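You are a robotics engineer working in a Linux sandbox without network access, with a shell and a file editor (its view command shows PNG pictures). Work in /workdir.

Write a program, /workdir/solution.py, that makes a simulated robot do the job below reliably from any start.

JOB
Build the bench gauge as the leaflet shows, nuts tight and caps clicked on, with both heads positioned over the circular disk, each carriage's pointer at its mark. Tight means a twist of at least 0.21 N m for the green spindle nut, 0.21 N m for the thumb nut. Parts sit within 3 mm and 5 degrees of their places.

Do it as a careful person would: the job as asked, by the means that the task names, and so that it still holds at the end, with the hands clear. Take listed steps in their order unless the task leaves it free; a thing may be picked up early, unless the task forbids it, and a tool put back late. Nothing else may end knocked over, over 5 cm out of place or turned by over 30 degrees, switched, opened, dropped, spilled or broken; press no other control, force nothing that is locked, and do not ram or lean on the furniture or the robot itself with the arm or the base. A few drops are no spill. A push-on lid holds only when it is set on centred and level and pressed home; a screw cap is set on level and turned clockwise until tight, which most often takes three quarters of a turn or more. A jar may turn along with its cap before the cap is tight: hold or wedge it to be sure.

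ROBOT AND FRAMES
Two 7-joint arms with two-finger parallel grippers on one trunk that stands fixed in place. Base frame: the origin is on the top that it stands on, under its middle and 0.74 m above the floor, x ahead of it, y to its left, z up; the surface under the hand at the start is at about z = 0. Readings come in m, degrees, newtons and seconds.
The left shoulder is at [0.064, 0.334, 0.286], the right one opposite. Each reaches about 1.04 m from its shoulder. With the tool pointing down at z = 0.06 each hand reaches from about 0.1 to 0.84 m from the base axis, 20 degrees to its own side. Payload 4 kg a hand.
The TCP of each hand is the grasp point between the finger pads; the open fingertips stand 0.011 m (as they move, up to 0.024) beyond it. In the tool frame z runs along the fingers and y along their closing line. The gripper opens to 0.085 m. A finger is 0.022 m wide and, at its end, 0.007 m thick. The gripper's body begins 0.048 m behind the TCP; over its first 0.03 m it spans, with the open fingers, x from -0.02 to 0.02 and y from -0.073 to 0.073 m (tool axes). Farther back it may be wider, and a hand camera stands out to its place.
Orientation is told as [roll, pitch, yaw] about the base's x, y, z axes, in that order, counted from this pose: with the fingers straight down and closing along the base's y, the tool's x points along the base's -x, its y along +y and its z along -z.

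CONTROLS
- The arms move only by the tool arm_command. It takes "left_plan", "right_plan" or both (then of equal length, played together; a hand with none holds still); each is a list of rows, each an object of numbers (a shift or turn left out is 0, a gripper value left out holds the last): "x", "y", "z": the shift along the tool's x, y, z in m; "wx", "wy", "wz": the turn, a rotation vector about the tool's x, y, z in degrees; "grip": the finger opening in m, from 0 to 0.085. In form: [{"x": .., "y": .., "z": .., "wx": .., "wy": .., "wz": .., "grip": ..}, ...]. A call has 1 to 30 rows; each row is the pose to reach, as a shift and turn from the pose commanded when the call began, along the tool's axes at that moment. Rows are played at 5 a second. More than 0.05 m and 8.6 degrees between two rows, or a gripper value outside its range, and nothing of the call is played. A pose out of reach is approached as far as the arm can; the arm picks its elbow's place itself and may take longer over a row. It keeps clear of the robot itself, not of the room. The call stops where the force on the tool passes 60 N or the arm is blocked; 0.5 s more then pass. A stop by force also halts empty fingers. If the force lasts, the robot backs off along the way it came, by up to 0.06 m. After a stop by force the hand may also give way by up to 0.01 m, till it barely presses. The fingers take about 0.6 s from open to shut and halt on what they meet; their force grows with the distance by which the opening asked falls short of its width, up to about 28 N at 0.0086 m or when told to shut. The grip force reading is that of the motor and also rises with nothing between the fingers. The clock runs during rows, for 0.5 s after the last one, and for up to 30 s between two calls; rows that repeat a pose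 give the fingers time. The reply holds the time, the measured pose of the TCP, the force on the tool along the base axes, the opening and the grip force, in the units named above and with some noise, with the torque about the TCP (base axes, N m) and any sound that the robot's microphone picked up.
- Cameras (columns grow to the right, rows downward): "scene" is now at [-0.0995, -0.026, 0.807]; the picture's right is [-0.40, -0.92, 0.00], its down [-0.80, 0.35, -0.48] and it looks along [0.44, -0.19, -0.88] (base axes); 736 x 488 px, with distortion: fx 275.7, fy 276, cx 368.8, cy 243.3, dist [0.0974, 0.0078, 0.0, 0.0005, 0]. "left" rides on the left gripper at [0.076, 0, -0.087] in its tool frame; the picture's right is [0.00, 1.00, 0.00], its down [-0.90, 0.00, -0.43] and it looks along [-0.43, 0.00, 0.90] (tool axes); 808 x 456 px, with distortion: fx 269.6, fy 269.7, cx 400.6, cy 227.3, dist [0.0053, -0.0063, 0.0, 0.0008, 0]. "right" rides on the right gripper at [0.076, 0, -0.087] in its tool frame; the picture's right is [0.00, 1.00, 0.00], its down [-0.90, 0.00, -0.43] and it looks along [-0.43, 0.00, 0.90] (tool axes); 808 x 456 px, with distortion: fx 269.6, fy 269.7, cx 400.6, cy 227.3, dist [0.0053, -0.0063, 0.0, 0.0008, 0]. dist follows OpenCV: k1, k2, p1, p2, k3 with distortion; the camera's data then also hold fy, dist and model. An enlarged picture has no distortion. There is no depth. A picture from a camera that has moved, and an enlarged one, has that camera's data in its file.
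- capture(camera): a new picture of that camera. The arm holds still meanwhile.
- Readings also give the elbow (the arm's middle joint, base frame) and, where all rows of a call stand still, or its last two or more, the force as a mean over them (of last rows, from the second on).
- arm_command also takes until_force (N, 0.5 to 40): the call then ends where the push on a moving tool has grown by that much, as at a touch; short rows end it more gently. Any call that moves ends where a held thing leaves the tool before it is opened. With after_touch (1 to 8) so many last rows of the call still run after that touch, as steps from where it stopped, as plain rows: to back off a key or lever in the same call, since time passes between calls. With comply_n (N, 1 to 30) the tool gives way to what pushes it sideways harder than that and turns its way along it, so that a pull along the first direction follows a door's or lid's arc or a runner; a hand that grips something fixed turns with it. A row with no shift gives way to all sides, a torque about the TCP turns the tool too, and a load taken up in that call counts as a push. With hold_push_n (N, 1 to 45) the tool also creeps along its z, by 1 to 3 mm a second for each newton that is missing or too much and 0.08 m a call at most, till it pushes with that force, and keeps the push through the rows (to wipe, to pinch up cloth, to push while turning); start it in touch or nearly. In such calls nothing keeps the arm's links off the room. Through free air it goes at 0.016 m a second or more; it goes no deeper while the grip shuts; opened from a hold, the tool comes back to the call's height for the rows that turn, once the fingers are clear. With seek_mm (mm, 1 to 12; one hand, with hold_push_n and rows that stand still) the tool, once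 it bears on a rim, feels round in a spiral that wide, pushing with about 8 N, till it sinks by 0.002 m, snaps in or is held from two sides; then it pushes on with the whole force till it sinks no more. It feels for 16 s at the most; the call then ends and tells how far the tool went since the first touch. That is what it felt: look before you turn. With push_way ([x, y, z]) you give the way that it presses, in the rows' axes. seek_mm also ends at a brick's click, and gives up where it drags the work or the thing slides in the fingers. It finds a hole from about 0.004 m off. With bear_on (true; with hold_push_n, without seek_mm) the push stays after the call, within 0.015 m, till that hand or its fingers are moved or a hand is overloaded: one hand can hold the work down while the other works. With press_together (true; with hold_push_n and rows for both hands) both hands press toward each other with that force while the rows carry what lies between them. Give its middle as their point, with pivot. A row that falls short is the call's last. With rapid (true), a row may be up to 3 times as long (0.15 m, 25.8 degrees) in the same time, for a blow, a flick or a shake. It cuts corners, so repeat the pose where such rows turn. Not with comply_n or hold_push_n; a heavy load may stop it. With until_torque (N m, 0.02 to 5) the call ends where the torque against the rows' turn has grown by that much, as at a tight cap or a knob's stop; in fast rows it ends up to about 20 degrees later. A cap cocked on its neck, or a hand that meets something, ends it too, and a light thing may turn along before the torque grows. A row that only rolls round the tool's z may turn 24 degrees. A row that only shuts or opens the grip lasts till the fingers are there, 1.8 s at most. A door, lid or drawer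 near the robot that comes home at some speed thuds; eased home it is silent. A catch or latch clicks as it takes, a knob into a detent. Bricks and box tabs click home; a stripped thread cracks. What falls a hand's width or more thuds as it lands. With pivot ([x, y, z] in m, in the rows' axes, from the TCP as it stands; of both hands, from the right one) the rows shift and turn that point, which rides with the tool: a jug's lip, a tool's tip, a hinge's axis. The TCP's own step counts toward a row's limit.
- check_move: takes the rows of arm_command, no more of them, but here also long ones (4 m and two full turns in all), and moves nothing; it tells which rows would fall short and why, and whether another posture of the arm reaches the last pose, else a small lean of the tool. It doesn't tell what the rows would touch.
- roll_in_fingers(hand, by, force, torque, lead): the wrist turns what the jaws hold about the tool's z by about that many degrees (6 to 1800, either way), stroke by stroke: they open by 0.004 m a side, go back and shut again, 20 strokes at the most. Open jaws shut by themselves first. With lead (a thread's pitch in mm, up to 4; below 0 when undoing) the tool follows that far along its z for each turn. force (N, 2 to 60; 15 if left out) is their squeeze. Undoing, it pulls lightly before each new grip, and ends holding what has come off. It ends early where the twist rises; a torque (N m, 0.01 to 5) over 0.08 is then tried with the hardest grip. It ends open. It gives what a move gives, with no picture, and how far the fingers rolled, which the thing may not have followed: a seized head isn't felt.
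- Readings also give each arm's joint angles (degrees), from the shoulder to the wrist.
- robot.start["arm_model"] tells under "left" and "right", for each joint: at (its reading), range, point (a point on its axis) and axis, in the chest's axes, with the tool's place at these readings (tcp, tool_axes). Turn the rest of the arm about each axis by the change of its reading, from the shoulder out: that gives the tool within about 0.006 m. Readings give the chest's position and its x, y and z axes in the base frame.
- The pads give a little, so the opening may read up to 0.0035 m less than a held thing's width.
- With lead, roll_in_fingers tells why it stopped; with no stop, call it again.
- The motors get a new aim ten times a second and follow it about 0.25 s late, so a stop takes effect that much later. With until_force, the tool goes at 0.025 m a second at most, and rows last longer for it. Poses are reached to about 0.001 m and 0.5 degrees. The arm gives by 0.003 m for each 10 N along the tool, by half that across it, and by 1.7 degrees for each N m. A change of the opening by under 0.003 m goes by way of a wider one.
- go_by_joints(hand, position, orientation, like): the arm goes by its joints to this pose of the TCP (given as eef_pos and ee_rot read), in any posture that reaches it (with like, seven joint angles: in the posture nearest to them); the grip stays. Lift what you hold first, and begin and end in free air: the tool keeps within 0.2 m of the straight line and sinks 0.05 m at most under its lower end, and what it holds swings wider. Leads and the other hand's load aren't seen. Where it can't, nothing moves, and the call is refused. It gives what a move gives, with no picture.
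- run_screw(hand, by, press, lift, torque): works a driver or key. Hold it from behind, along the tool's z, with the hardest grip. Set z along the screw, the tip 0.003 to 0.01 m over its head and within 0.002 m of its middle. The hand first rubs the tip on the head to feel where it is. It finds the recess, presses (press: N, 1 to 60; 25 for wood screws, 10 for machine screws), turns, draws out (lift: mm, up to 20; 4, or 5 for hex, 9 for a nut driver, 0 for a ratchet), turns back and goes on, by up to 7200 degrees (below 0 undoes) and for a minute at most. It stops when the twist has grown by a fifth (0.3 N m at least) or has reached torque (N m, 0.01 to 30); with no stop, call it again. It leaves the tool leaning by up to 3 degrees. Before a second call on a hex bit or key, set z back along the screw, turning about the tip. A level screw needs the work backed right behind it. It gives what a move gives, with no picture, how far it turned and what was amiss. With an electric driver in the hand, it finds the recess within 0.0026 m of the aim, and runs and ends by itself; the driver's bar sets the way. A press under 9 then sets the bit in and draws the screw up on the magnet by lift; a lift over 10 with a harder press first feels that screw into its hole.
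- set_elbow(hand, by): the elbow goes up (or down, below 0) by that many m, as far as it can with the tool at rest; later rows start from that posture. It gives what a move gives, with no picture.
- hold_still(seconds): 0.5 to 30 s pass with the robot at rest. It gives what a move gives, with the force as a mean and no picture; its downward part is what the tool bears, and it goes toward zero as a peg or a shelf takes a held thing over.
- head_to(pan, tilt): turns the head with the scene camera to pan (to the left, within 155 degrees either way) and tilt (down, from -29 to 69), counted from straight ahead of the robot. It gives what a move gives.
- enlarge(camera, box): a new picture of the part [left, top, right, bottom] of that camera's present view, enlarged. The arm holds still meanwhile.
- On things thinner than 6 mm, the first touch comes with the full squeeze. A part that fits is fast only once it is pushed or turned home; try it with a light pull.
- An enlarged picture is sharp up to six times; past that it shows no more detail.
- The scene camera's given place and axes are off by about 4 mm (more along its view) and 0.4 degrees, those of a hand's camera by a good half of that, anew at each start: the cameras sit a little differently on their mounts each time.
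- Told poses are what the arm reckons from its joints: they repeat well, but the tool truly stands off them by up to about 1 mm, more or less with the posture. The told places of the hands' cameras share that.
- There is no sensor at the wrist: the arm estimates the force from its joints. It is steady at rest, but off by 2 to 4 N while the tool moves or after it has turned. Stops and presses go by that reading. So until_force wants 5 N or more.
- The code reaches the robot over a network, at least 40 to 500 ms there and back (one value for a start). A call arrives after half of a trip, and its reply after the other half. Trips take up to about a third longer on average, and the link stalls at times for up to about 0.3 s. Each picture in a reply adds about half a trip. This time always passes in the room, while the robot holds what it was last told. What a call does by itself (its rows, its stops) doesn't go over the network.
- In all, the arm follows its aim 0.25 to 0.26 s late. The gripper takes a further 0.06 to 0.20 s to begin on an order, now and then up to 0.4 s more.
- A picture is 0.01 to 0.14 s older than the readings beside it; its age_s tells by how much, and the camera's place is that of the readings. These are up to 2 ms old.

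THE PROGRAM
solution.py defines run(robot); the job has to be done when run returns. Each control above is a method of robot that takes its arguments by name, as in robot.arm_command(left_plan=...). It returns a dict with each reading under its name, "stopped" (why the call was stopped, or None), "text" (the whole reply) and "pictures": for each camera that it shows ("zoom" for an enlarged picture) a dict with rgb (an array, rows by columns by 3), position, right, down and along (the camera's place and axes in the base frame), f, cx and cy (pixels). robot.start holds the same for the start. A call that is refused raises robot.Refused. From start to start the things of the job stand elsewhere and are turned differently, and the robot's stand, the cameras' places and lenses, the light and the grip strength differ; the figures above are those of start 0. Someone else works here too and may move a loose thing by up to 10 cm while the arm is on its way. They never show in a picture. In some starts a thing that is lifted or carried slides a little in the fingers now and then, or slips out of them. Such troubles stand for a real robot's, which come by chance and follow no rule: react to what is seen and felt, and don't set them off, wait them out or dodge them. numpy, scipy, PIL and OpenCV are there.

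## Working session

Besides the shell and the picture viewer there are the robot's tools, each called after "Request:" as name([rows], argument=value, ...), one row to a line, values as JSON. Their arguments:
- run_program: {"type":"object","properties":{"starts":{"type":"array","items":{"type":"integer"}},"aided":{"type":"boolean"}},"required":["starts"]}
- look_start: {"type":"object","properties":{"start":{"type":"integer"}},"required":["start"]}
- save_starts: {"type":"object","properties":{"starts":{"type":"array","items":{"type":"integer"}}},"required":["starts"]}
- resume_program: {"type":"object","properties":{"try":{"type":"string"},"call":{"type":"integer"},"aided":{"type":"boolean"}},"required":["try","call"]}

Start 0 reads:
t: 0.0
left_eef_pos: [0.459, -0.0301, 0.3917]
left_ee_rot: [0.0, 0.0, 0.0]
left_wrist_force: [0.0, 0.0, 0.0]
left_ft_torque: [0.0, 0.0, 0.0]
left_grip_width: 0.0852
left_grip_force: 0.0
left_joint angles: [44.1, 32.9, 5.1, 45.6, -2.8, 101.5, 139.6]
left_elbow: [0.228, 0.1741, 0.6392]
right_eef_pos: [0.429, -0.4573, 0.3658]
right_ee_rot: [-0.1, 0.0, 0.1]
right_wrist_force: [0.0, 0.0, 0.0]
right_ft_torque: [0.0, 0.0, 0.0]
right_grip_width: 0.0852
right_grip_force: 0.1
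right_joint angles: [26.6, 14.7, 60.7, 85.4, -12.8, 87.3, -146.1]
right_elbow: [0.1639, -0.2869, 0.691]
chest position: [0.0, -0.0001, 0.286]
chest axes: [[1.0, 0.0, 0.0], [0.0, 1.0, 0.0], [0.0, 0.0, 1.0]]
head pan, tilt: [-23.3, 61.2]
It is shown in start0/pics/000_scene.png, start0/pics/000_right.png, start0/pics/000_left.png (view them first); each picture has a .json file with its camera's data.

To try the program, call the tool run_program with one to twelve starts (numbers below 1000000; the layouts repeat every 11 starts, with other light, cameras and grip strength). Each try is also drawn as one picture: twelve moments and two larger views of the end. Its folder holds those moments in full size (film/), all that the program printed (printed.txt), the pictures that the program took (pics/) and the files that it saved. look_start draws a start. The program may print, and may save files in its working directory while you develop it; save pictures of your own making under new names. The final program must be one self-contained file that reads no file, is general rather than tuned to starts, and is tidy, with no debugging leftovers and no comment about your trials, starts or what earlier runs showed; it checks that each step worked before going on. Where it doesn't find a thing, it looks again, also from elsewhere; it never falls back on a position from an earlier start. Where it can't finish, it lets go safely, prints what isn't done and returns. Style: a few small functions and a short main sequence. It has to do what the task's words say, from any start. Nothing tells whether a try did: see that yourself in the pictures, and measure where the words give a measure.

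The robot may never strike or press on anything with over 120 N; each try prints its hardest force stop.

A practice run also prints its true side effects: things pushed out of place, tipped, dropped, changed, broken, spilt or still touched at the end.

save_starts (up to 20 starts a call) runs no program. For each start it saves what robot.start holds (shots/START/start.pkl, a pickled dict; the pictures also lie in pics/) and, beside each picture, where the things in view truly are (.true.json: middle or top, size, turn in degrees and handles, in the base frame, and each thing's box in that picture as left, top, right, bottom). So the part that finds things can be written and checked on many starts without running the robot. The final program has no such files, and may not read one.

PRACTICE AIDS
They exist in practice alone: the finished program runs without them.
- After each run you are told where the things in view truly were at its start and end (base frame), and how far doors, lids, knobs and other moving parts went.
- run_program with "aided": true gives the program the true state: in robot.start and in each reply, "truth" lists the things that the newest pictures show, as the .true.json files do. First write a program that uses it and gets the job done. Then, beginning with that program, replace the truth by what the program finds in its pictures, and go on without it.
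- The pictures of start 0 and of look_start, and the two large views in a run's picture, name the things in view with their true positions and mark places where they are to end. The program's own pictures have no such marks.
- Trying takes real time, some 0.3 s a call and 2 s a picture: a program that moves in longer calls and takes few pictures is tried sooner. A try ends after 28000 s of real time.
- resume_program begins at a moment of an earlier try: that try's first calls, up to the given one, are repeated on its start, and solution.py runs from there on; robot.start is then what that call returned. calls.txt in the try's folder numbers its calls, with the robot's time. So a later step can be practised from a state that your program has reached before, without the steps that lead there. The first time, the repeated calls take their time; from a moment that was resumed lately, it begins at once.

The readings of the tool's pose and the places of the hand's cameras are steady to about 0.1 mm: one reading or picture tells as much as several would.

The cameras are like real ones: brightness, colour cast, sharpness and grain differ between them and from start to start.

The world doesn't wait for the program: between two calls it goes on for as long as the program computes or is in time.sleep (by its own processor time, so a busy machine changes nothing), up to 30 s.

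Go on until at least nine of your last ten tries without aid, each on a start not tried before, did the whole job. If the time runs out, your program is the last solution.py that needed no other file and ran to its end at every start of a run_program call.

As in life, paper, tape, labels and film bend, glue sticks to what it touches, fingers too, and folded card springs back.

```bash
cd /workdir; ls -laR . | head -50; cat start0/pics/*.json; nproc; free -g; python3 -c "import cv2, numpy, scipy; print(cv2.__version__, numpy.__version__, scipy.__version__)"
```

```text
.:
total 16
drwxr-xr-x  4 agent agent 4096 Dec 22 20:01 .
drwxr-xr-x 22 root  root  4096 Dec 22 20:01 ..
drwxr-xr-x  2 agent agent 4096 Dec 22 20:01 pics
drwxr-xr-x  3 agent agent 4096 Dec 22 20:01 start0

./pics:
total 8
drwxr-xr-x 2 agent agent 4096 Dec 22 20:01 .
drwxr-xr-x 4 agent agent 4096 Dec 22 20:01 ..

./start0:
total 12
drwxr-xr-x 3 agent agent 4096 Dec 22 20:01 .
drwxr-xr-x 4 agent agent 4096 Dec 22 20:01 ..
drwxr-xr-x 2 agent agent 4096 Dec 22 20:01 pics

./start0/pics:
total 1244
drwxr-xr-x 2 agent agent   4096 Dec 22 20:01 .
drwxr-xr-x 3 agent agent   4096 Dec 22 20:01 ..
-rw-r--r-- 1 agent agent    273 Jan  1  1970 000_left.json
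-rw-r--r-- 1 agent agent 405508 Jan  1  1970 000_left.png
-rw-r--r-- 1 agent agent    271 Jan  1  1970 000_right.json
-rw-r--r-- 1 agent agent 417575 Jan  1  1970 000_right.png
-rw-r--r-- 1 agent agent    273 Jan  1  1970 000_scene.json
-rw-r--r-- 1 agent agent 424944 Jan  1  1970 000_scene.png
{"position": [0.3827, -0.0301, 0.4789], "right": [0.0009, 1.0, -0.0003], "down": [0.9026, -0.0007, 0.4305], "along": [0.4305, -0.0007, -0.9026], "f": 269.6, "cx": 400.6, "cy": 227.3, "fy": 269.7, "dist": [0.0053, -0.0063, 0.0, 0.0008, 0], "model": "radial", "age_s": 0.042}{"position": [0.352, -0.4567, 0.4528], "right": [0.0002, 1.0, -0.0008], "down": [0.9026, 0.0002, 0.4305], "along": [0.4305, -0.0008, -0.9026], "f": 269.6, "cx": 400.6, "cy": 227.3, "fy": 269.7, "dist": [0.0053, -0.0063, 0.0, 0.0008, 0], "model": "radial", "age_s": 0.027}{"position": [-0.0995, -0.026, 0.807], "right": [-0.3955, -0.9185, 0.0], "down": [-0.8045, 0.3464, -0.4824], "along": [0.4431, -0.1908, -0.8759], "f": 275.7, "cx": 368.8, "cy": 243.3, "fy": 276.0, "dist": [0.0974, 0.0078, 0.0, 0.0005, 0], "model": "radial", "age_s": 0.047}2
               total        used        free      shared  buff/cache   available
Mem:               3           0           3           0           0           3
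Swap:              0           0           0
4.12.0 2.3.5 1.16.1
```

View /workdir/start0/pics/000_scene.png

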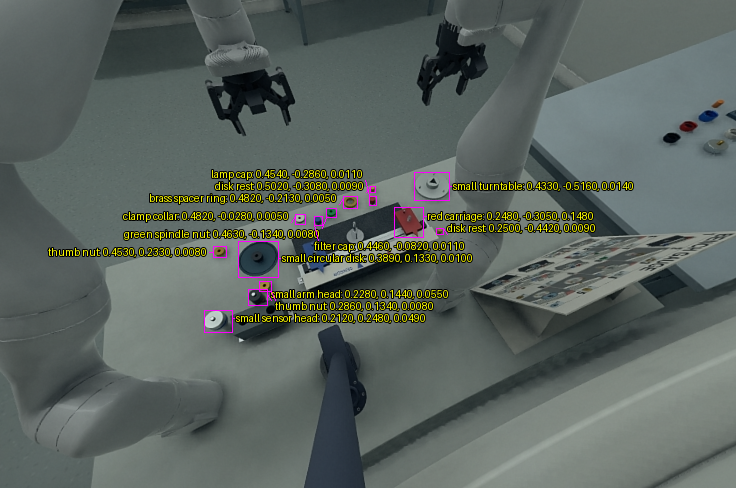

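View /workdir/start0/pics/000_right.png

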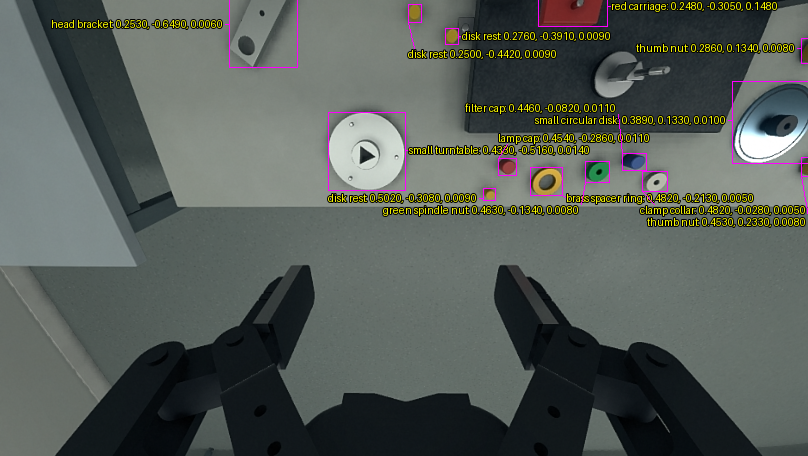

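View /workdir/start0/pics/000_left.png

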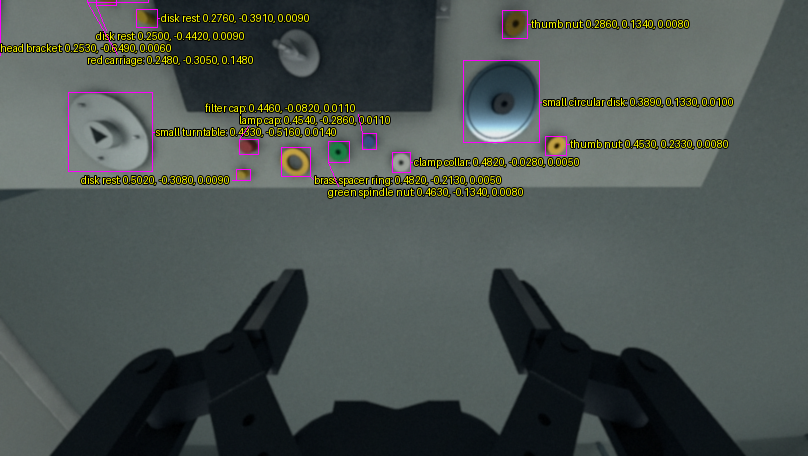

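Request:
save_starts(starts=[0,1,2,3,4,5,6,7,8,9,10,11,12,13,14,15,16,17,18,19])

```text
shots/0: start.pkl, pics/000_scene.true.json, pics/000_right.true.json, pics/000_left.true.json
shots/1: start.pkl, pics/000_scene.true.json, pics/000_right.true.json, pics/000_left.true.json
shots/2: start.pkl, pics/000_scene.true.json, pics/000_right.true.json, pics/000_left.true.json
shots/3: start.pkl, pics/000_scene.true.json, pics/000_right.true.json, pics/000_left.true.json
shots/4: start.pkl, pics/000_scene.true.json, pics/000_right.true.json, pics/000_left.true.json
shots/5: start.pkl, pics/000_scene.true.json, pics/000_right.true.json, pics/000_left.true.json
shots/6: start.pkl, pics/000_scene.true.json, pics/000_right.true.json, pics/000_left.true.json
shots/7: start.pkl, pics/000_scene.true.json, pics/000_right.true.json, pics/000_left.true.json
shots/8: start.pkl, pics/000_scene.true.json, pics/000_right.true.json, pics/000_left.true.json
shots/9: start.pkl, pics/000_scene.true.json, pics/000_right.true.json, pics/000_left.true.json
shots/10: start.pkl, pics/000_scene.true.json, pics/000_right.true.json, pics/000_left.true.json
shots/11: start.pkl, pics/000_scene.true.json, pics/000_right.true.json, pics/000_left.true.json
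shots/12: start.pkl, pics/000_scene.true.json, pics/000_right.true.json, pics/000_left.true.json
shots/13: start.pkl, pics/000_scene.true.json, pics/000_right.true.json, pics/000_left.true.json
shots/14: start.pkl, pics/000_scene.true.json, pics/000_right.true.json, pics/000_left.true.json
shots/15: start.pkl, pics/000_scene.true.json, pics/000_right.true.json, pics/000_left.true.json
shots/16: start.pkl, pics/000_scene.true.json, pics/000_right.true.json, pics/000_left.true.json
shots/17: start.pkl, pics/000_scene.true.json, pics/000_right.true.json, pics/000_left.true.json
shots/18: start.pkl, pics/000_scene.true.json, pics/000_right.true.json, pics/000_left.true.json
shots/19: start.pkl, pics/000_scene.true.json, pics/000_right.true.json, pics/000_left.true.json
```

Request:
look_start(start=1)

```text
t: 0.0
left_eef_pos: [0.4536, -0.0759, 0.3259]
left_ee_rot: [-0.1, -0.1, 0.0]
left_wrist_force: [0.0, 0.0, 0.0]
left_ft_torque: [0.0, 0.0, 0.0]
left_grip_width: 0.0851
left_grip_force: 0.0
left_joint angles: [57.7, 37.6, 27.7, 52.0, -16.5, 93.5, 143.9]
left_elbow: [0.2029, 0.1151, 0.618]
right_eef_pos: [0.4353, -0.4519, 0.4092]
right_ee_rot: [-0.1, -0.2, 0.0]
right_wrist_force: [0.0, 0.0, 0.0]
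right_ft_torque: [0.0, 0.0, 0.0]
right_grip_width: 0.0851
right_grip_force: 0.0
right_joint angles: [25.4, 15.0, 60.0, 76.9, -13.0, 95.1, -147.6]
right_elbow: [0.1669, -0.2891, 0.6908]
chest position: [0.0, -0.0001, 0.2859]
chest axes: [[1.0, 0.0, 0.0], [0.0, 1.0, 0.0], [0.0, 0.0, 1.0]]
head pan, tilt: [-23.5, 62.8]
pictures: runs/002_start1/pics/000_scene.png, runs/002_start1/pics/000_right.png, runs/002_start1/pics/000_left.png
```

```bash
cd /workdir; ls shots/0 shots/0/pics; for c in scene right left; do cat shots/0/pics/000_$c.true.json; echo; done; python3 -c "
import pickle
d=pickle.load(open('shots/0/start.pkl','rb'))
for k,v in d.items():
    if k!='pictures': print(k, v)
print({k:(v if k!='rgb' else v.shape) for k,v in d['pictures']['scene'].items()})
"
```

```text
shots/0:
pics
start.pkl

shots/0/pics:
000_left.json
000_left.png
000_left.true.json
000_right.json
000_right.png
000_right.true.json
000_scene.json
000_scene.png
000_scene.true.json
{"time_s": 0.0, "things": [{"name": "brass spacer ring", "centre": [0.482, -0.213, 0.005], "size": [0.048, 0.048, 0.01], "yaw": 149.0, "tilt": 0, "foot_top_z": [0.0, 0.01], "box": [343, 196, 357, 208]}, {"name": "small turntable", "centre": [0.433, -0.516, 0.014], "size": [0.124, 0.124, 0.028], "yaw": -126.0, "tilt": 0, "foot_top_z": [0.0, 0.028], "box": [414, 172, 449, 200]}, {"name": "disk rest", "centre": [0.25, -0.442, 0.009], "size": [0.016, 0.016, 0.018], "yaw": 99.0, "tilt": 0, "foot_top_z": [0.0, 0.018], "box": [436, 228, 443, 234]}, {"name": "disk rest", "centre": [0.502, -0.308, 0.009], "size": [0.016, 0.016, 0.018], "yaw": -5.0, "tilt": 0, "foot_top_z": [0.0, 0.018], "box": [370, 186, 375, 192]}, {"name": "disk rest", "centre": [0.276, -0.391, 0.009], "size": [0.016, 0.016, 0.018], "yaw": 25.0, "tilt": 0, "foot_top_z":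 [0.0, 0.018]}, {"name": "small circular disk", "centre": [0.389, 0.133, 0.01], "size": [0.12, 0.12, 0.02], "yaw": 87.0, "tilt": 0, "foot_top_z": [0.0, 0.02], "box": [238, 241, 278, 277]}, {"name": "clamp collar", "centre": [0.482, -0.028, 0.005], "size": [0.032, 0.032, 0.01], "yaw": -81.0, "tilt": 0, "foot_top_z": [0.0, 0.01], "box": [295, 214, 305, 224]}, {"name": "small arm head", "centre": [0.228, 0.144, 0.055], "size": [0.032, 0.032, 0.11], "yaw": -18.0, "tilt": 0, "foot_top_z": [0.0, 0.11], "box": [248, 289, 267, 305]}, {"name": "head bracket", "centre": [0.253, -0.649, 0.006], "size": [0.036, 0.117, 0.012], "yaw": 51.0, "tilt": 0, "foot_top_z": [0.0, 0.012]}, {"name": "small sensor head", "centre": [0.212, 0.248, 0.049], "size": [0.044, 0.044, 0.098], "yaw": 138.0, "tilt": 0, "foot_top_z": [0.0, 0.098], "box": [204, 310, 232, 332]}, {"name": "green spindle nut", "centre": [0.463, -0.134, 0.008], "size": [0.033, 0.033, 0.015], "yaw": -65.0, "tilt": 0, "foot_top_z": [0.0, 0.015], "box": [326, 208, 336, 217]}, {"name": "thumb nut", "centre": [0.286, 0.134, 0.008], "size": [0.03, 0.03, 0.015], "yaw": 56.0, "tilt": 0, "foot_top_z": [0.0, 0.015], "box": [259, 281, 271, 291]}, {"name": "lamp cap", "centre": [0.454, -0.286, 0.011], "size": [0.022, 0.022, 0.022], "yaw": -76.0, "tilt": 0, "foot_top_z": [0.0, 0.022], "box": [369, 196, 376, 205]}, {"name": "thumb nut", "centre": [0.453, 0.233, 0.008], "size": [0.03, 0.03, 0.015], "yaw": -12.0, "tilt": 0, "foot_top_z": [0.0, 0.015], "box": [213, 246, 226, 257]}, {"name": "filter cap", "centre": [0.446, -0.082, 0.011], "size": [0.022, 0.022, 0.022], "yaw": -32.0, "tilt": 0, "foot_top_z": [0.0, 0.022], "box": [314, 216, 322, 225]}, {"name": "red carriage", "centre": [0.248, -0.305, 0.148], "handles": [[0.265, -0.305, 0.149]], "moves":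 "slides", "axis": [0.0, 1.0, 0.0], "now": 0.0, "shut_open": [0.0, 0.105], "box": [394, 207, 423, 237]}]}
{"time_s": 0.0, "things": [{"name": "brass spacer ring", "centre": [0.482, -0.213, 0.005], "size": [0.048, 0.048, 0.01], "yaw": 149.0, "tilt": 0, "foot_top_z": [0.0, 0.01], "box": [530, 167, 562, 195]}, {"name": "small turntable", "centre": [0.433, -0.516, 0.014], "size": [0.124, 0.124, 0.028], "yaw": -126.0, "tilt": 0, "foot_top_z": [0.0, 0.028], "box": [328, 112, 405, 190]}, {"name": "disk rest", "centre": [0.25, -0.442, 0.009], "size": [0.016, 0.016, 0.018], "yaw": 99.0, "tilt": 0, "foot_top_z": [0.0, 0.018], "box": [408, 4, 421, 22]}, {"name": "disk rest", "centre": [0.502, -0.308, 0.009], "size": [0.016, 0.016, 0.018], "yaw": -5.0, "tilt": 0, "foot_top_z": [0.0, 0.018], "box": [483, 188, 495, 200]}, {"name": "disk rest", "centre": [0.276, -0.391, 0.009], "size": [0.016, 0.016, 0.018], "yaw": 25.0, "tilt": 0, "foot_top_z": [0.0, 0.018], "box": [445, 28, 458, 44]}, {"name": "small circular disk", "centre": [0.389, 0.133, 0.01], "size": [0.12, 0.12, 0.02], "yaw": 87.0, "tilt": 0, "foot_top_z": [0.0, 0.02], "box": [732, 81, 817, 163]}, {"name": "clamp collar", "centre": [0.482, -0.028, 0.005], "size": [0.032, 0.032, 0.01], "yaw": -81.0, "tilt": 0, "foot_top_z": [0.0, 0.01], "box": [642, 171, 667, 191]}, {"name": "small arm head", "centre": [0.228, 0.144, 0.055], "size": [0.032, 0.032, 0.11], "yaw": -18.0, "tilt": 0, "foot_top_z": [0.0, 0.11]}, {"name": "head bracket", "centre": [0.253, -0.649, 0.006], "size": [0.036, 0.117, 0.012], "yaw": 51.0, "tilt": 0, "foot_top_z": [0.0, 0.012], "box": [229, -17, 297, 67]}, {"name": "small sensor head", "centre": [0.212, 0.248, 0.049], "size": [0.044, 0.044, 0.098], "yaw": 138.0, "tilt": 0, "foot_top_z": [0.0, 0.098]}, {"name":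 "green spindle nut", "centre": [0.463, -0.134, 0.008], "size": [0.033, 0.033, 0.015], "yaw": -65.0, "tilt": 0, "foot_top_z": [0.0, 0.015], "box": [585, 161, 609, 182]}, {"name": "thumb nut", "centre": [0.286, 0.134, 0.008], "size": [0.03, 0.03, 0.015], "yaw": 56.0, "tilt": 0, "foot_top_z": [0.0, 0.015], "box": [801, 38, 819, 63]}, {"name": "lamp cap", "centre": [0.454, -0.286, 0.011], "size": [0.022, 0.022, 0.022], "yaw": -76.0, "tilt": 0, "foot_top_z": [0.0, 0.022], "box": [498, 158, 516, 175]}, {"name": "thumb nut", "centre": [0.453, 0.233, 0.008], "size": [0.03, 0.03, 0.015], "yaw": -12.0, "tilt": 0, "foot_top_z": [0.0, 0.015], "box": [801, 157, 823, 176]}, {"name": "filter cap", "centre": [0.446, -0.082, 0.011], "size": [0.022, 0.022, 0.022], "yaw": -32.0, "tilt": 0, "foot_top_z": [0.0, 0.022], "box": [622, 153, 646, 170]}, {"name": "red carriage", "centre": [0.248, -0.305, 0.148], "handles": [[0.265, -0.305, 0.149]], "moves": "slides", "axis": [0.0, 1.0, 0.0], "now": 0.0, "shut_open": [0.0, 0.105], "box": [538, -17, 607, 26]}]}
{"time_s": 0.0, "things": [{"name": "brass spacer ring", "centre": [0.482, -0.213, 0.005], "size": [0.048, 0.048, 0.01], "yaw": 149.0, "tilt": 0, "foot_top_z": [0.0, 0.01], "box": [281, 147, 310, 176]}, {"name": "small turntable", "centre": [0.433, -0.516, 0.014], "size": [0.124, 0.124, 0.028], "yaw": -126.0, "tilt": 0, "foot_top_z": [0.0, 0.028], "box": [68, 92, 152, 171]}, {"name": "disk rest", "centre": [0.25, -0.442, 0.009], "size": [0.016, 0.016, 0.018], "yaw": 99.0, "tilt": 0, "foot_top_z": [0.0, 0.018], "box": [96, -1, 116, 5]}, {"name": "disk rest", "centre": [0.502, -0.308, 0.009], "size": [0.016, 0.016, 0.018], "yaw": -5.0, "tilt": 0, "foot_top_z": [0.0, 0.018], "box": [236, 169, 250, 180]}, {"name": "disk rest", "centre": [0.276,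 -0.391, 0.009], "size": [0.016, 0.016, 0.018], "yaw": 25.0, "tilt": 0, "foot_top_z": [0.0, 0.018], "box": [136, 9, 157, 27]}, {"name": "small circular disk", "centre": [0.389, 0.133, 0.01], "size": [0.12, 0.12, 0.02], "yaw": 87.0, "tilt": 0, "foot_top_z": [0.0, 0.02], "box": [463, 60, 539, 142]}, {"name": "clamp collar", "centre": [0.482, -0.028, 0.005], "size": [0.032, 0.032, 0.01], "yaw": -81.0, "tilt": 0, "foot_top_z": [0.0, 0.01], "box": [392, 152, 410, 172]}, {"name": "small arm head", "centre": [0.228, 0.144, 0.055], "size": [0.032, 0.032, 0.11], "yaw": -18.0, "tilt": 0, "foot_top_z": [0.0, 0.11]}, {"name": "head bracket", "centre": [0.253, -0.649, 0.006], "size": [0.036, 0.117, 0.012], "yaw": 51.0, "tilt": 0, "foot_top_z": [0.0, 0.012], "box": [-13, -4, 0, 55]}, {"name": "small sensor head", "centre": [0.212, 0.248, 0.049], "size": [0.044, 0.044, 0.098], "yaw": 138.0, "tilt": 0, "foot_top_z": [0.0, 0.098]}, {"name": "green spindle nut", "centre": [0.463, -0.134, 0.008], "size": [0.033, 0.033, 0.015], "yaw": -65.0, "tilt": 0, "foot_top_z": [0.0, 0.015], "box": [328, 141, 349, 162]}, {"name": "thumb nut", "centre": [0.286, 0.134, 0.008], "size": [0.03, 0.03, 0.015], "yaw": 56.0, "tilt": 0, "foot_top_z": [0.0, 0.015], "box": [502, 10, 527, 38]}, {"name": "lamp cap", "centre": [0.454, -0.286, 0.011], "size": [0.022, 0.022, 0.022], "yaw": -76.0, "tilt": 0, "foot_top_z": [0.0, 0.022], "box": [239, 139, 258, 154]}, {"name": "thumb nut", "centre": [0.453, 0.233, 0.008], "size": [0.03, 0.03, 0.015], "yaw": -12.0, "tilt": 0, "foot_top_z": [0.0, 0.015], "box": [545, 136, 566, 155]}, {"name": "filter cap", "centre": [0.446, -0.082, 0.011], "size": [0.022, 0.022, 0.022], "yaw": -32.0, "tilt": 0, "foot_top_z": [0.0, 0.022], "box": [362, 133, 376, 149]}, {"name": "red carriage",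 "centre": [0.248, -0.305, 0.148], "handles": [[0.265, -0.305, 0.149]], "moves": "slides", "axis": [0.0, 1.0, 0.0], "now": 0.0, "shut_open": [0.0, 0.105], "box": [87, -15, 148, 2]}]}
stopped None
text t: 0.0
left_eef_pos: [0.459, -0.0301, 0.3917]
left_ee_rot: [0.0, 0.0, 0.0]
left_wrist_force: [0.0, 0.0, 0.0]
left_ft_torque: [0.0, 0.0, 0.0]
left_grip_width: 0.0852
left_grip_force: 0.0
left_joint angles: [44.1, 32.9, 5.1, 45.6, -2.8, 101.5, 139.6]
left_elbow: [0.228, 0.1741, 0.6392]
right_eef_pos: [0.429, -0.4573, 0.3658]
right_ee_rot: [-0.1, 0.0, 0.1]
right_wrist_force: [0.0, 0.0, 0.0]
right_ft_torque: [0.0, 0.0, 0.0]
right_grip_width: 0.0852
right_grip_force: 0.1
right_joint angles: [26.6, 14.7, 60.7, 85.4, -12.8, 87.3, -146.1]
right_elbow: [0.1639, -0.2869, 0.691]
chest position: [0.0, -0.0001, 0.286]
chest axes: [[1.0, 0.0, 0.0], [0.0, 1.0, 0.0], [0.0, 0.0, 1.0]]
head pan, tilt: [-23.3, 61.2]
t 0.0
left_eef_pos [0.459, -0.0301, 0.3917]
left_ee_rot [0.0, 0.0, 0.0]
left_wrist_force [0.0, 0.0, 0.0]
left_ft_torque [0.0, 0.0, 0.0]
left_grip_width 0.0852
left_grip_force 0.0
left_joint angles [44.1, 32.9, 5.1, 45.6, -2.8, 101.5, 139.6]
left_elbow [0.228, 0.1741, 0.6392]
right_eef_pos [0.429, -0.4573, 0.3658]
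right_ee_rot [-0.1, 0.0, 0.1]
right_wrist_force [0.0, 0.0, 0.0]
right_ft_torque [0.0, 0.0, 0.0]
right_grip_width 0.0852
right_grip_force 0.1
right_joint angles [26.6, 14.7, 60.7, 85.4, -12.8, 87.3, -146.1]
right_elbow [0.1639, -0.2869, 0.691]
chest position [0.0, -0.0001, 0.286]
chest axes [[1.0, 0.0, 0.0], [0.0, 1.0, 0.0], [0.0, 0.0, 1.0]]
head pan, tilt [-23.3, 61.2]
arm_model {'left': {'at': [44.07, 32.92, 5.06, 45.64, -2.8, 101.5, 139.61], 'range': [[-175.0, 175.0], [-126.0, 126.0], [-175.0, 175.0], [2.0, 145.0], [-175.0, 175.0], [-117.0, 117.0], [-175.0, 175.0]], 'point': [[0.06, 0.33, -0.1283], [0.0637, 0.3339, 0.0], [0.1503, 0.2589, 0.1766], [0.2284, 0.1745, 0.3529], [0.3799, 0.0373, 0.3943], [0.4588, -0.0301, 0.4154], [0.4588, -0.0303, 0.248]], 'axis': [[0.0, 0.0, -1.0], [0.6956, 0.7184, 0.0], [0.3905, -0.3781, 0.8394], [0.6397, 0.7671, 0.0479], [0.7464, -0.6348, 0.1998], [0.6479, 0.7617, 0.0001], [0.0005, -0.0002, -1.0]], 'slides': [False, False, False, False, False, False, False], 'tcp': [0.4589, -0.0303, 0.1059], 'tool_axes': [[-1.0, -0.0001, -0.0005], [-0.0001, 1.0, -0.0002], [0.0005, -0.0002, -1.0]]}, 'right': {'at': [26.61, 14.74, 60.7, 85.38, -12.8, 87.3, -146.09], 'range': [[-175.0, 175.0], [-126.0, 126.0], [-175.0, 175.0], [2.0, 145.0], [-175.0, 175.0], [-117.0, 117.0], [-175.0, 175.0]], 'point': [[0.06, -0.33, -0.1283], [0.0624, -0.3348, 0.0], [0.1131, -0.3165, 0.2035], [0.1644, -0.2874, 0.4055], [0.3407, -0.3982, 0.3945], [0.4286, -0.457, 0.3896], [0.4288, -0.457, 0.2222]], 'axis': [[0.0, 0.0, 1.0], [-0.448, 0.8941, 0.0], [-0.2274, -0.114, -0.9671], [0.5348, 0.8153, -0.2218], [-0.8295, 0.5566, 0.0462], [0.5572, 0.8304, -0.0005], [-0.0005, 0.001, 1.0]], 'slides': [False, False, False, False, False, False, False], 'tcp': [0.4289, -0.4572, 0.0801], 'tool_axes':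 [[-1.0, -0.0009, -0.0005], [-0.0009, 1.0, -0.001], [0.0005, -0.001, -1.0]]}}
{'position': array([-0.0995, -0.026 ,  0.807 ]), 'right': array([-0.3955, -0.9185,  0.    ]), 'down': array([-0.8045,  0.3464, -0.4824]), 'along': array([ 0.4431, -0.1908, -0.8759]), 'f': 275.7, 'cx': 368.8, 'cy': 243.3, 'fy': 276.0, 'dist': array([0.0974, 0.0078, 0.    , 0.0005, 0.    ]), 'model': 'radial', 'age_s': 0.047, 'rgb': (488, 736, 3)}
```

View /workdir/runs/002_start1/pics/000_scene.png

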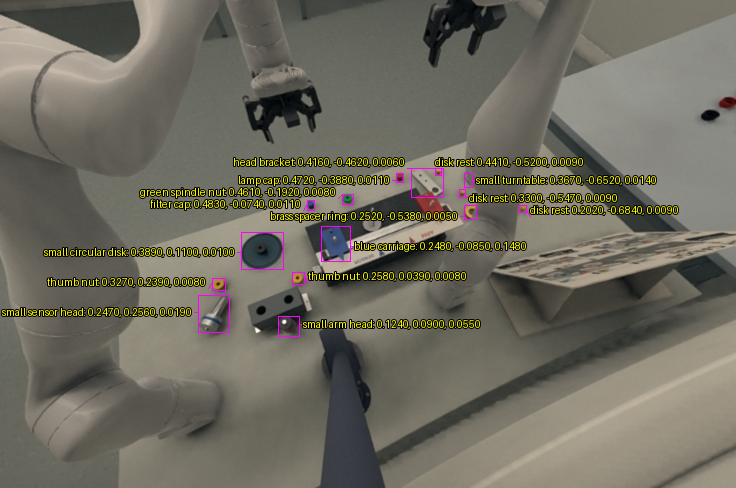

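```bash
cd /workdir; cat > /workdir/lst.py <<'E'
import json,sys
for s in range(int(sys.argv[1]),int(sys.argv[2])):
    th={}
    allt=[]
    for c in ['scene','right','left']:
        for t in json.load(open(f'shots/{s}/pics/000_{c}.true.json'))['things']:
            k=(t['name'],tuple(t['centre']))
            if k not in th: th[k]=t
    print('== start',s)
    for k,t in sorted(th.items()):
        print('  ',t['name'],t['centre'],t.get('size'),t.get('yaw'),t.get('tilt'),{a:b for a,b in t.items() if a not in('name','centre','size','yaw','tilt','box','foot_top_z')} or '')
E
python3 lst.py 0 12
```

```text
== start 0
   brass spacer ring [0.482, -0.213, 0.005] [0.048, 0.048, 0.01] 149.0 0 
   clamp collar [0.482, -0.028, 0.005] [0.032, 0.032, 0.01] -81.0 0 
   disk rest [0.25, -0.442, 0.009] [0.016, 0.016, 0.018] 99.0 0 
   disk rest [0.276, -0.391, 0.009] [0.016, 0.016, 0.018] 25.0 0 
   disk rest [0.502, -0.308, 0.009] [0.016, 0.016, 0.018] -5.0 0 
   filter cap [0.446, -0.082, 0.011] [0.022, 0.022, 0.022] -32.0 0 
   green spindle nut [0.463, -0.134, 0.008] [0.033, 0.033, 0.015] -65.0 0 
   head bracket [0.253, -0.649, 0.006] [0.036, 0.117, 0.012] 51.0 0 
   lamp cap [0.454, -0.286, 0.011] [0.022, 0.022, 0.022] -76.0 0 
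   red carriage [0.248, -0.305, 0.148] None None None {'handles': [[0.265, -0.305, 0.149]], 'moves': 'slides', 'axis': [0.0, 1.0, 0.0], 'now': 0.0, 'shut_open': [0.0, 0.105]}
   small arm head [0.228, 0.144, 0.055] [0.032, 0.032, 0.11] -18.0 0 
   small circular disk [0.389, 0.133, 0.01] [0.12, 0.12, 0.02] 87.0 0 
   small sensor head [0.212, 0.248, 0.049] [0.044, 0.044, 0.098] 138.0 0 
   small turntable [0.433, -0.516, 0.014] [0.124, 0.124, 0.028] -126.0 0 
   thumb nut [0.286, 0.134, 0.008] [0.03, 0.03, 0.015] 56.0 0 
   thumb nut [0.453, 0.233, 0.008] [0.03, 0.03, 0.015] -12.0 0 
== start 1
   blue carriage [0.248, -0.085, 0.148] None None None {'handles': [[0.265, -0.085, 0.149]], 'moves': 'slides', 'axis': [0.0, -1.0, 0.0], 'now': 0.0, 'shut_open': [0.0, 0.105]}
   brass spacer ring [0.252, -0.538, 0.005] [0.048, 0.048, 0.01] 79.0 0 
   clamp collar [0.307, -0.459, 0.005] [0.032, 0.032, 0.01] 112.0 0 
   disk rest [0.202, -0.684, 0.009] [0.016, 0.016, 0.018] -38.0 0 
   disk rest [0.33, -0.547, 0.009] [0.016, 0.016, 0.018] 55.0 0 
   disk rest [0.441, -0.52, 0.009] [0.016, 0.016, 0.018] 148.0 0 
   filter cap [0.483, -0.074, 0.011] [0.022, 0.022, 0.022] -83.0 0 
   green spindle nut [0.461, -0.192, 0.008] [0.033, 0.033, 0.015] -40.0 0 
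   head bracket [0.416, -0.462, 0.006] [0.036, 0.117, 0.012] -78.0 0 
   lamp cap [0.472, -0.388, 0.011] [0.022, 0.022, 0.022] -108.0 0 
   small arm head [0.124, 0.09, 0.055] [0.032, 0.032, 0.11] -159.0 0 
   small circular disk [0.389, 0.11, 0.01] [0.12, 0.12, 0.02] 23.0 0 
   small sensor head [0.247, 0.256, 0.019] [0.044, 0.044, 0.098] 54.0 78 
   small turntable [0.367, -0.652, 0.014] [0.124, 0.124, 0.028] -7.0 0 
   thumb nut [0.258, 0.039, 0.008] [0.03, 0.03, 0.015] 44.0 0 
   thumb nut [0.327, 0.239, 0.008] [0.03, 0.03, 0.015] 67.0 0 
== start 2
   brass spacer ring [0.486, -0.348, 0.005] [0.048, 0.048, 0.01] 130.0 0 
   clamp collar [0.46, -0.256, 0.005] [0.032, 0.032, 0.01] -114.0 0 
   disk rest [0.152, -0.256, 0.009] [0.016, 0.016, 0.018] 136.0 0 
   disk rest [0.31, -0.532, 0.009] [0.016, 0.016, 0.018] 146.0 0 
   filter cap [0.417, -0.179, 0.011] [0.022, 0.022, 0.022] -95.0 0 
   green spindle nut [0.483, -0.189, 0.008] [0.033, 0.033, 0.015] 63.0 0 
   head bracket [0.118, -0.606, 0.006] [0.036, 0.117, 0.012] 20.0 0 
   head bracket [0.352, -0.753, 0.006] [0.036, 0.117, 0.012] -9.0 0 
   lamp cap [0.461, -0.428, 0.011] [0.022, 0.022, 0.022] 62.0 0 
   red carriage [0.248, -0.405, 0.148] None None None {'handles': [[0.265, -0.405, 0.149]], 'moves': 'slides', 'axis': [0.0, 1.0, 0.0], 'now': 0.0, 'shut_open': [0.0, 0.105]}
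   small arm head [0.103, 0.069, 0.055] [0.032, 0.032, 0.11] 170.0 0 
   small circular disk [0.405, 0.017, 0.01] [0.12, 0.12, 0.02] 67.0 0 
   small sensor head [0.175, 0.169, 0.049] [0.044, 0.044, 0.098] -20.0 0 
   small turntable [0.41, -0.57, 0.014] [0.124, 0.124, 0.028] 90.0 0 
   thumb nut [0.281, 0.001, 0.008] [0.03, 0.03, 0.015] 14.0 0 
   thumb nut [0.371, 0.143, 0.008] [0.03, 0.03, 0.015] -101.0 0 
== start 3
   brass spacer ring [0.43, -0.449, 0.005] [0.048, 0.048, 0.01] 11.0 0 
   clamp collar [0.442, -0.536, 0.005] [0.032, 0.032, 0.01] 69.0 0 
   disk rest [0.161, -0.638, 0.009] [0.016, 0.016, 0.018] 100.0 0 
   disk rest [0.174, -0.68, 0.009] [0.016, 0.016, 0.018] -133.0 0 
   disk rest [0.46, -0.156, 0.009] [0.016, 0.016, 0.018] 162.0 0 
   filter cap [0.479, -0.057, 0.011] [0.022, 0.022, 0.022] -169.0 0 
   green spindle nut [0.495, -0.23, 0.008] [0.033, 0.033, 0.015] -10.0 0 
   head bracket [0.138, -0.385, 0.006] [0.036, 0.117, 0.012] -180.0 0 
   head bracket [0.191, -0.533, 0.006] [0.036, 0.117, 0.012] -17.0 0 
   lamp cap [0.463, -0.357, 0.011] [0.022, 0.022, 0.022] 161.0 0 
   small arm head [0.204, -0.003, 0.055] [0.032, 0.032, 0.11] 152.0 0 
   small circular disk [0.431, 0.069, 0.01] [0.12, 0.12, 0.02] -174.0 0 
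   small sensor head [0.146, 0.121, 0.06] [0.044, 0.044, 0.098] 139.0 3 
   small turntable [0.332, -0.614, 0.014] [0.124, 0.124, 0.028] 13.0 0 
   thumb nut [0.271, 0.087, 0.008] [0.03, 0.03, 0.015] -129.0 0 
   thumb nut [0.296, 0.23, 0.008] [0.03, 0.03, 0.015] -141.0 0 
== start 4
   brass spacer ring [0.475, -0.363, 0.005] [0.048, 0.048, 0.01] 89.0 0 
   clamp collar [0.417, 0.0, 0.005] [0.032, 0.032, 0.01] 1.0 0 
   disk rest [0.242, -0.51, 0.009] [0.016, 0.016, 0.018] -74.0 0 
   disk rest [0.329, -0.601, 0.009] [0.016, 0.016, 0.018] -158.0 0 
   filter cap [0.46, -0.126, 0.011] [0.022, 0.022, 0.022] 46.0 0 
   green spindle nut [0.499, -0.179, 0.008] [0.033, 0.033, 0.015] 113.0 0 
   head bracket [0.072, -0.166, 0.006] [0.036, 0.117, 0.012] 60.0 0 
   head bracket [0.423, -0.679, 0.006] [0.036, 0.117, 0.012] 119.0 0 
   lamp cap [0.449, -0.242, 0.011] [0.022, 0.022, 0.022] 45.0 0 
   red carriage [0.248, -0.355, 0.148] None None None {'handles': [[0.265, -0.355, 0.149]], 'moves': 'slides', 'axis': [0.0, 1.0, 0.0], 'now': 0.0, 'shut_open': [0.0, 0.105]}
   small arm head [0.2, 0.004, 0.055] [0.032, 0.032, 0.11] 176.0 0 
   small circular disk [0.421, 0.135, 0.01] [0.12, 0.12, 0.02] 151.0 0 
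   small sensor head [0.124, 0.162, 0.049] [0.044, 0.044, 0.098] 14.0 0 
   small turntable [0.404, -0.488, 0.014] [0.124, 0.124, 0.028] 23.0 0 
   thumb nut [0.293, 0.122, 0.008] [0.03, 0.03, 0.015] 126.0 0 
   thumb nut [0.302, 0.008, 0.008] [0.03, 0.03, 0.015] -81.0 0 
== start 5
   brass spacer ring [0.439, -0.339, 0.005] [0.048, 0.048, 0.01] -160.0 0 
   clamp collar [0.433, -0.024, 0.005] [0.032, 0.032, 0.01] 26.0 0 
   disk rest [0.083, -0.247, 0.009] [0.016, 0.016, 0.018] -9.0 0 
   disk rest [0.166, -0.483, 0.009] [0.016, 0.016, 0.018] -113.0 0 
   disk rest [0.344, -0.598, 0.009] [0.016, 0.016, 0.018] -152.0 0 
   filter cap [0.482, -0.151, 0.011] [0.022, 0.022, 0.022] 93.0 0 
   green spindle nut [0.492, -0.212, 0.008] [0.033, 0.033, 0.015] -7.0 0 
   head bracket [0.114, -0.111, 0.006] [0.036, 0.117, 0.012] -105.0 0 
   head bracket [0.225, -0.636, 0.006] [0.036, 0.117, 0.012] 179.0 0 
   lamp cap [0.46, -0.272, 0.011] [0.022, 0.022, 0.022] 155.0 0 
   small arm head [0.225, 0.014, 0.055] [0.032, 0.032, 0.11] -162.0 0 
   small circular disk [0.413, 0.12, 0.01] [0.12, 0.12, 0.02] 84.0 0 
   small sensor head [0.123, 0.112, 0.049] [0.044, 0.044, 0.098] 30.0 0 
   small turntable [0.409, -0.494, 0.014] [0.124, 0.124, 0.028] -95.0 0 
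   thumb nut [0.3, 0.153, 0.008] [0.03, 0.03, 0.015] 50.0 0 
   thumb nut [0.314, 0.015, 0.008] [0.03, 0.03, 0.015] -5.0 0 
== start 6
   brass spacer ring [0.481, -0.347, 0.005] [0.048, 0.048, 0.01] 4.0 0 
   clamp collar [0.498, -0.458, 0.005] [0.032, 0.032, 0.01] -98.0 0 
   disk rest [0.096, -0.241, 0.009] [0.016, 0.016, 0.018] -19.0 0 
   disk rest [0.274, -0.707, 0.009] [0.016, 0.016, 0.018] 174.0 0 
   filter cap [0.465, -0.09, 0.011] [0.022, 0.022, 0.022] 97.0 0 
   green spindle nut [0.467, -0.161, 0.008] [0.033, 0.033, 0.015] 137.0 0 
   head bracket [0.098, -0.142, 0.006] [0.036, 0.117, 0.012] -27.0 0 
   head bracket [0.23, -0.518, 0.006] [0.036, 0.117, 0.012] -178.0 0 
   lamp cap [0.48, -0.239, 0.011] [0.022, 0.022, 0.022] -27.0 0 
   red carriage [0.248, -0.355, 0.148] None None None {'handles': [[0.265, -0.355, 0.149]], 'moves': 'slides', 'axis': [0.0, 1.0, 0.0], 'now': 0.0, 'shut_open': [0.0, 0.105]}
   small arm head [0.223, 0.079, 0.067] [0.032, 0.032, 0.11] 177.0 2 
   small circular disk [0.442, 0.019, 0.01] [0.12, 0.12, 0.02] 86.0 0 
   small sensor head [0.188, 0.219, 0.049] [0.044, 0.044, 0.098] -126.0 0 
   small turntable [0.37, -0.581, 0.014] [0.124, 0.124, 0.028] 51.0 0 
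   thumb nut [0.265, 0.021, 0.008] [0.03, 0.03, 0.015] -104.0 0 
   thumb nut [0.329, 0.183, 0.008] [0.03, 0.03, 0.015] 111.0 0 
== start 7
   brass spacer ring [0.476, -0.328, 0.005] [0.048, 0.048, 0.01] 91.0 0 
   clamp collar [0.439, -0.473, 0.005] [0.032, 0.032, 0.01] -10.0 0 
   disk rest [0.149, -0.649, 0.009] [0.016, 0.016, 0.018] 18.0 0 
   disk rest [0.263, -0.476, 0.009] [0.016, 0.016, 0.018] 13.0 0 
   disk rest [0.302, -0.478, 0.009] [0.016, 0.016, 0.018] -96.0 0 
   filter cap [0.435, -0.089, 0.011] [0.022, 0.022, 0.022] 150.0 0 
   green spindle nut [0.467, -0.149, 0.008] [0.033, 0.033, 0.015] -46.0 0 
   head bracket [0.004, -0.22, 0.006] [0.036, 0.117, 0.012] -85.0 0 
   head bracket [0.186, -0.564, 0.006] [0.036, 0.117, 0.012] -86.0 0 
   lamp cap [0.447, -0.414, 0.011] [0.022, 0.022, 0.022] 64.0 0 
   small arm head [0.113, 0.133, 0.055] [0.032, 0.032, 0.11] 67.0 0 
   small circular disk [0.382, 0.075, 0.01] [0.12, 0.12, 0.02] -55.0 0 
   small sensor head [0.104, 0.191, 0.049] [0.044, 0.044, 0.098] -7.0 0 
   small turntable [0.395, -0.594, 0.014] [0.124, 0.124, 0.028] 42.0 0 
   thumb nut [0.234, 0.19, 0.008] [0.03, 0.03, 0.015] -159.0 0 
   thumb nut [0.25, 0.024, 0.008] [0.03, 0.03, 0.015] -139.0 0 
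== start 8
   brass spacer ring [0.246, -0.486, 0.005] [0.048, 0.048, 0.01] 6.0 0 
   clamp collar [0.453, -0.151, 0.005] [0.032, 0.032, 0.01] 135.0 0 
   disk rest [0.222, -0.693, 0.009] [0.016, 0.016, 0.018] -95.0 0 
   disk rest [0.37, -0.68, 0.009] [0.016, 0.016, 0.018] 68.0 0 
   filter cap [0.457, -0.078, 0.011] [0.022, 0.022, 0.022] -155.0 0 
   green spindle nut [0.45, -0.25, 0.008] [0.033, 0.033, 0.015] -162.0 0 
   head bracket [0.131, -0.166, 0.006] [0.036, 0.117, 0.012] -6.0 0 
   head bracket [0.203, -0.591, 0.006] [0.036, 0.117, 0.012] 74.0 0 
   lamp cap [0.439, -0.304, 0.011] [0.022, 0.022, 0.022] -137.0 0 
   red carriage [0.248, -0.355, 0.148] None None None {'handles': [[0.265, -0.355, 0.149]], 'moves': 'slides', 'axis': [0.0, 1.0, 0.0], 'now': 0.0, 'shut_open': [0.0, 0.105]}
   small arm head [0.114, 0.017, 0.055] [0.032, 0.032, 0.11] -100.0 0 
   small circular disk [0.365, 0.069, 0.01] [0.12, 0.12, 0.02] 107.0 0 
   small sensor head [0.112, 0.157, 0.049] [0.044, 0.044, 0.098] -112.0 0 
   small turntable [0.392, -0.506, 0.014] [0.124, 0.124, 0.028] 96.0 0 
   thumb nut [0.152, -0.042, 0.008] [0.03, 0.03, 0.015] -175.0 0 
   thumb nut [0.253, 0.129, 0.008] [0.03, 0.03, 0.015] 125.0 0 
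== start 9
   blue carriage [0.248, -0.085, 0.148] None None None {'handles': [[0.265, -0.085, 0.149]], 'moves': 'slides', 'axis': [0.0, -1.0, 0.0], 'now': 0.0, 'shut_open': [0.0, 0.105]}
   brass spacer ring [0.472, -0.313, 0.005] [0.048, 0.048, 0.01] 79.0 0 
   clamp collar [0.49, -0.248, 0.005] [0.032, 0.032, 0.01] 77.0 0 
   disk rest [0.145, -0.262, 0.009] [0.016, 0.016, 0.018] -124.0 0 
   filter cap [0.492, -0.181, 0.011] [0.022, 0.022, 0.022] 148.0 0 
   green spindle nut [0.44, -0.076, 0.008] [0.033, 0.033, 0.015] 71.0 0 
   head bracket [0.281, -0.51, 0.006] [0.036, 0.117, 0.012] -173.0 0 
   lamp cap [0.372, -0.482, 0.011] [0.022, 0.022, 0.022] -32.0 0 
   red carriage [0.248, -0.355, 0.148] None None None {'handles': [[0.265, -0.355, 0.149]], 'moves': 'slides', 'axis': [0.0, 1.0, 0.0], 'now': 0.0, 'shut_open': [0.0, 0.105]}
   small arm head [0.144, 0.062, 0.066] [0.032, 0.032, 0.11] 142.0 5 
   small circular disk [0.429, 0.064, 0.01] [0.12, 0.12, 0.02] -105.0 0 
   small sensor head [0.22, 0.187, 0.049] [0.044, 0.044, 0.098] 176.0 0 
   small turntable [0.41, -0.613, 0.014] [0.124, 0.124, 0.028] 51.0 0 
   thumb nut [0.269, 0.068, 0.008] [0.03, 0.03, 0.015] -82.0 0 
   thumb nut [0.321, 0.051, 0.008] [0.03, 0.03, 0.015] -79.0 0 
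== start 10
   blue carriage [0.248, -0.085, 0.148] None None None {'handles': [[0.265, -0.085, 0.149]], 'moves': 'slides', 'axis': [0.0, -1.0, 0.0], 'now': 0.0, 'shut_open': [0.0, 0.105]}
   brass spacer ring [0.458, -0.305, 0.005] [0.048, 0.048, 0.01] 90.0 0 
   clamp collar [0.478, -0.23, 0.005] [0.032, 0.032, 0.01] 67.0 0 
   disk rest [0.24, -0.553, 0.009] [0.016, 0.016, 0.018] -49.0 0 
   disk rest [0.246, -0.501, 0.009] [0.016, 0.016, 0.018] 149.0 0 
   disk rest [0.503, -0.42, 0.009] [0.016, 0.016, 0.018] 94.0 0 
   filter cap [0.473, -0.054, 0.011] [0.022, 0.022, 0.022] 101.0 0 
   green spindle nut [0.461, -0.11, 0.008] [0.033, 0.033, 0.015] -148.0 0 
   head bracket [0.284, -0.665, 0.006] [0.036, 0.117, 0.012] -24.0 0 
   lamp cap [0.349, -0.447, 0.011] [0.022, 0.022, 0.022] -63.0 0 
   small arm head [0.13, 0.125, 0.055] [0.032, 0.032, 0.11] 9.0 0 
   small circular disk [0.407, 0.097, 0.01] [0.12, 0.12, 0.02] -48.0 0 
   small sensor head [0.201, 0.239, 0.049] [0.044, 0.044, 0.098] -49.0 0 
   small turntable [0.425, -0.564, 0.014] [0.124, 0.124, 0.028] -151.0 0 
   thumb nut [0.146, -0.127, 0.008] [0.03, 0.03, 0.015] 68.0 0 
   thumb nut [0.275, 0.172, 0.008] [0.03, 0.03, 0.015] 91.0 0 
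== start 11
   blue carriage [0.248, -0.035, 0.148] None None None {'handles': [[0.265, -0.035, 0.149]], 'moves': 'slides', 'axis': [0.0, -1.0, 0.0], 'now': 0.0, 'shut_open': [0.0, 0.105]}
   brass spacer ring [0.482, -0.212, 0.005] [0.048, 0.048, 0.01] 149.0 0 
   clamp collar [0.482, -0.028, 0.005] [0.032, 0.032, 0.01] -81.0 0 
   disk rest [0.25, -0.442, 0.009] [0.016, 0.016, 0.018] 99.0 0 
   disk rest [0.276, -0.391, 0.009] [0.016, 0.016, 0.018] 25.0 0 
   disk rest [0.502, -0.307, 0.009] [0.016, 0.016, 0.018] -5.0 0 
   filter cap [0.446, -0.081, 0.011] [0.022, 0.022, 0.022] -32.0 0 
   green spindle nut [0.463, -0.134, 0.008] [0.033, 0.033, 0.015] -65.0 0 
   head bracket [0.253, -0.649, 0.006] [0.036, 0.117, 0.012] 51.0 0 
   lamp cap [0.454, -0.286, 0.011] [0.022, 0.022, 0.022] -76.0 0 
   small arm head [0.228, 0.144, 0.055] [0.032, 0.032, 0.11] -18.0 0 
   small circular disk [0.389, 0.133, 0.01] [0.12, 0.12, 0.02] 87.0 0 
   small sensor head [0.212, 0.248, 0.049] [0.044, 0.044, 0.098] 138.0 0 
   small turntable [0.433, -0.516, 0.014] [0.124, 0.124, 0.028] -126.0 0 
   thumb nut [0.286, 0.134, 0.008] [0.03, 0.03, 0.015] 56.0 0 
   thumb nut [0.453, 0.233, 0.008] [0.03, 0.03, 0.015] -12.0 0 
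```

```bash
cd /workdir; mkdir -p view; python3 -c "
import pickle,cv2,numpy as np
ims=[]
for s in range(12):
    d=pickle.load(open(f'shots/{s}/start.pkl','rb'))
    im=d['pictures']['scene']['rgb'][120:400,150:736]
    im=im.copy()
    cv2.putText(im,str(s),(5,20),0,0.7,(255,255,0),2)
    ims.append(im)
rows=[np.hstack(ims[i:i+3]) for i in range(0,12,3)]
cv2.imwrite('view/all_scene.png',np.vstack(rows)[:,:,::-1])
"
```

```text
(no output)
```

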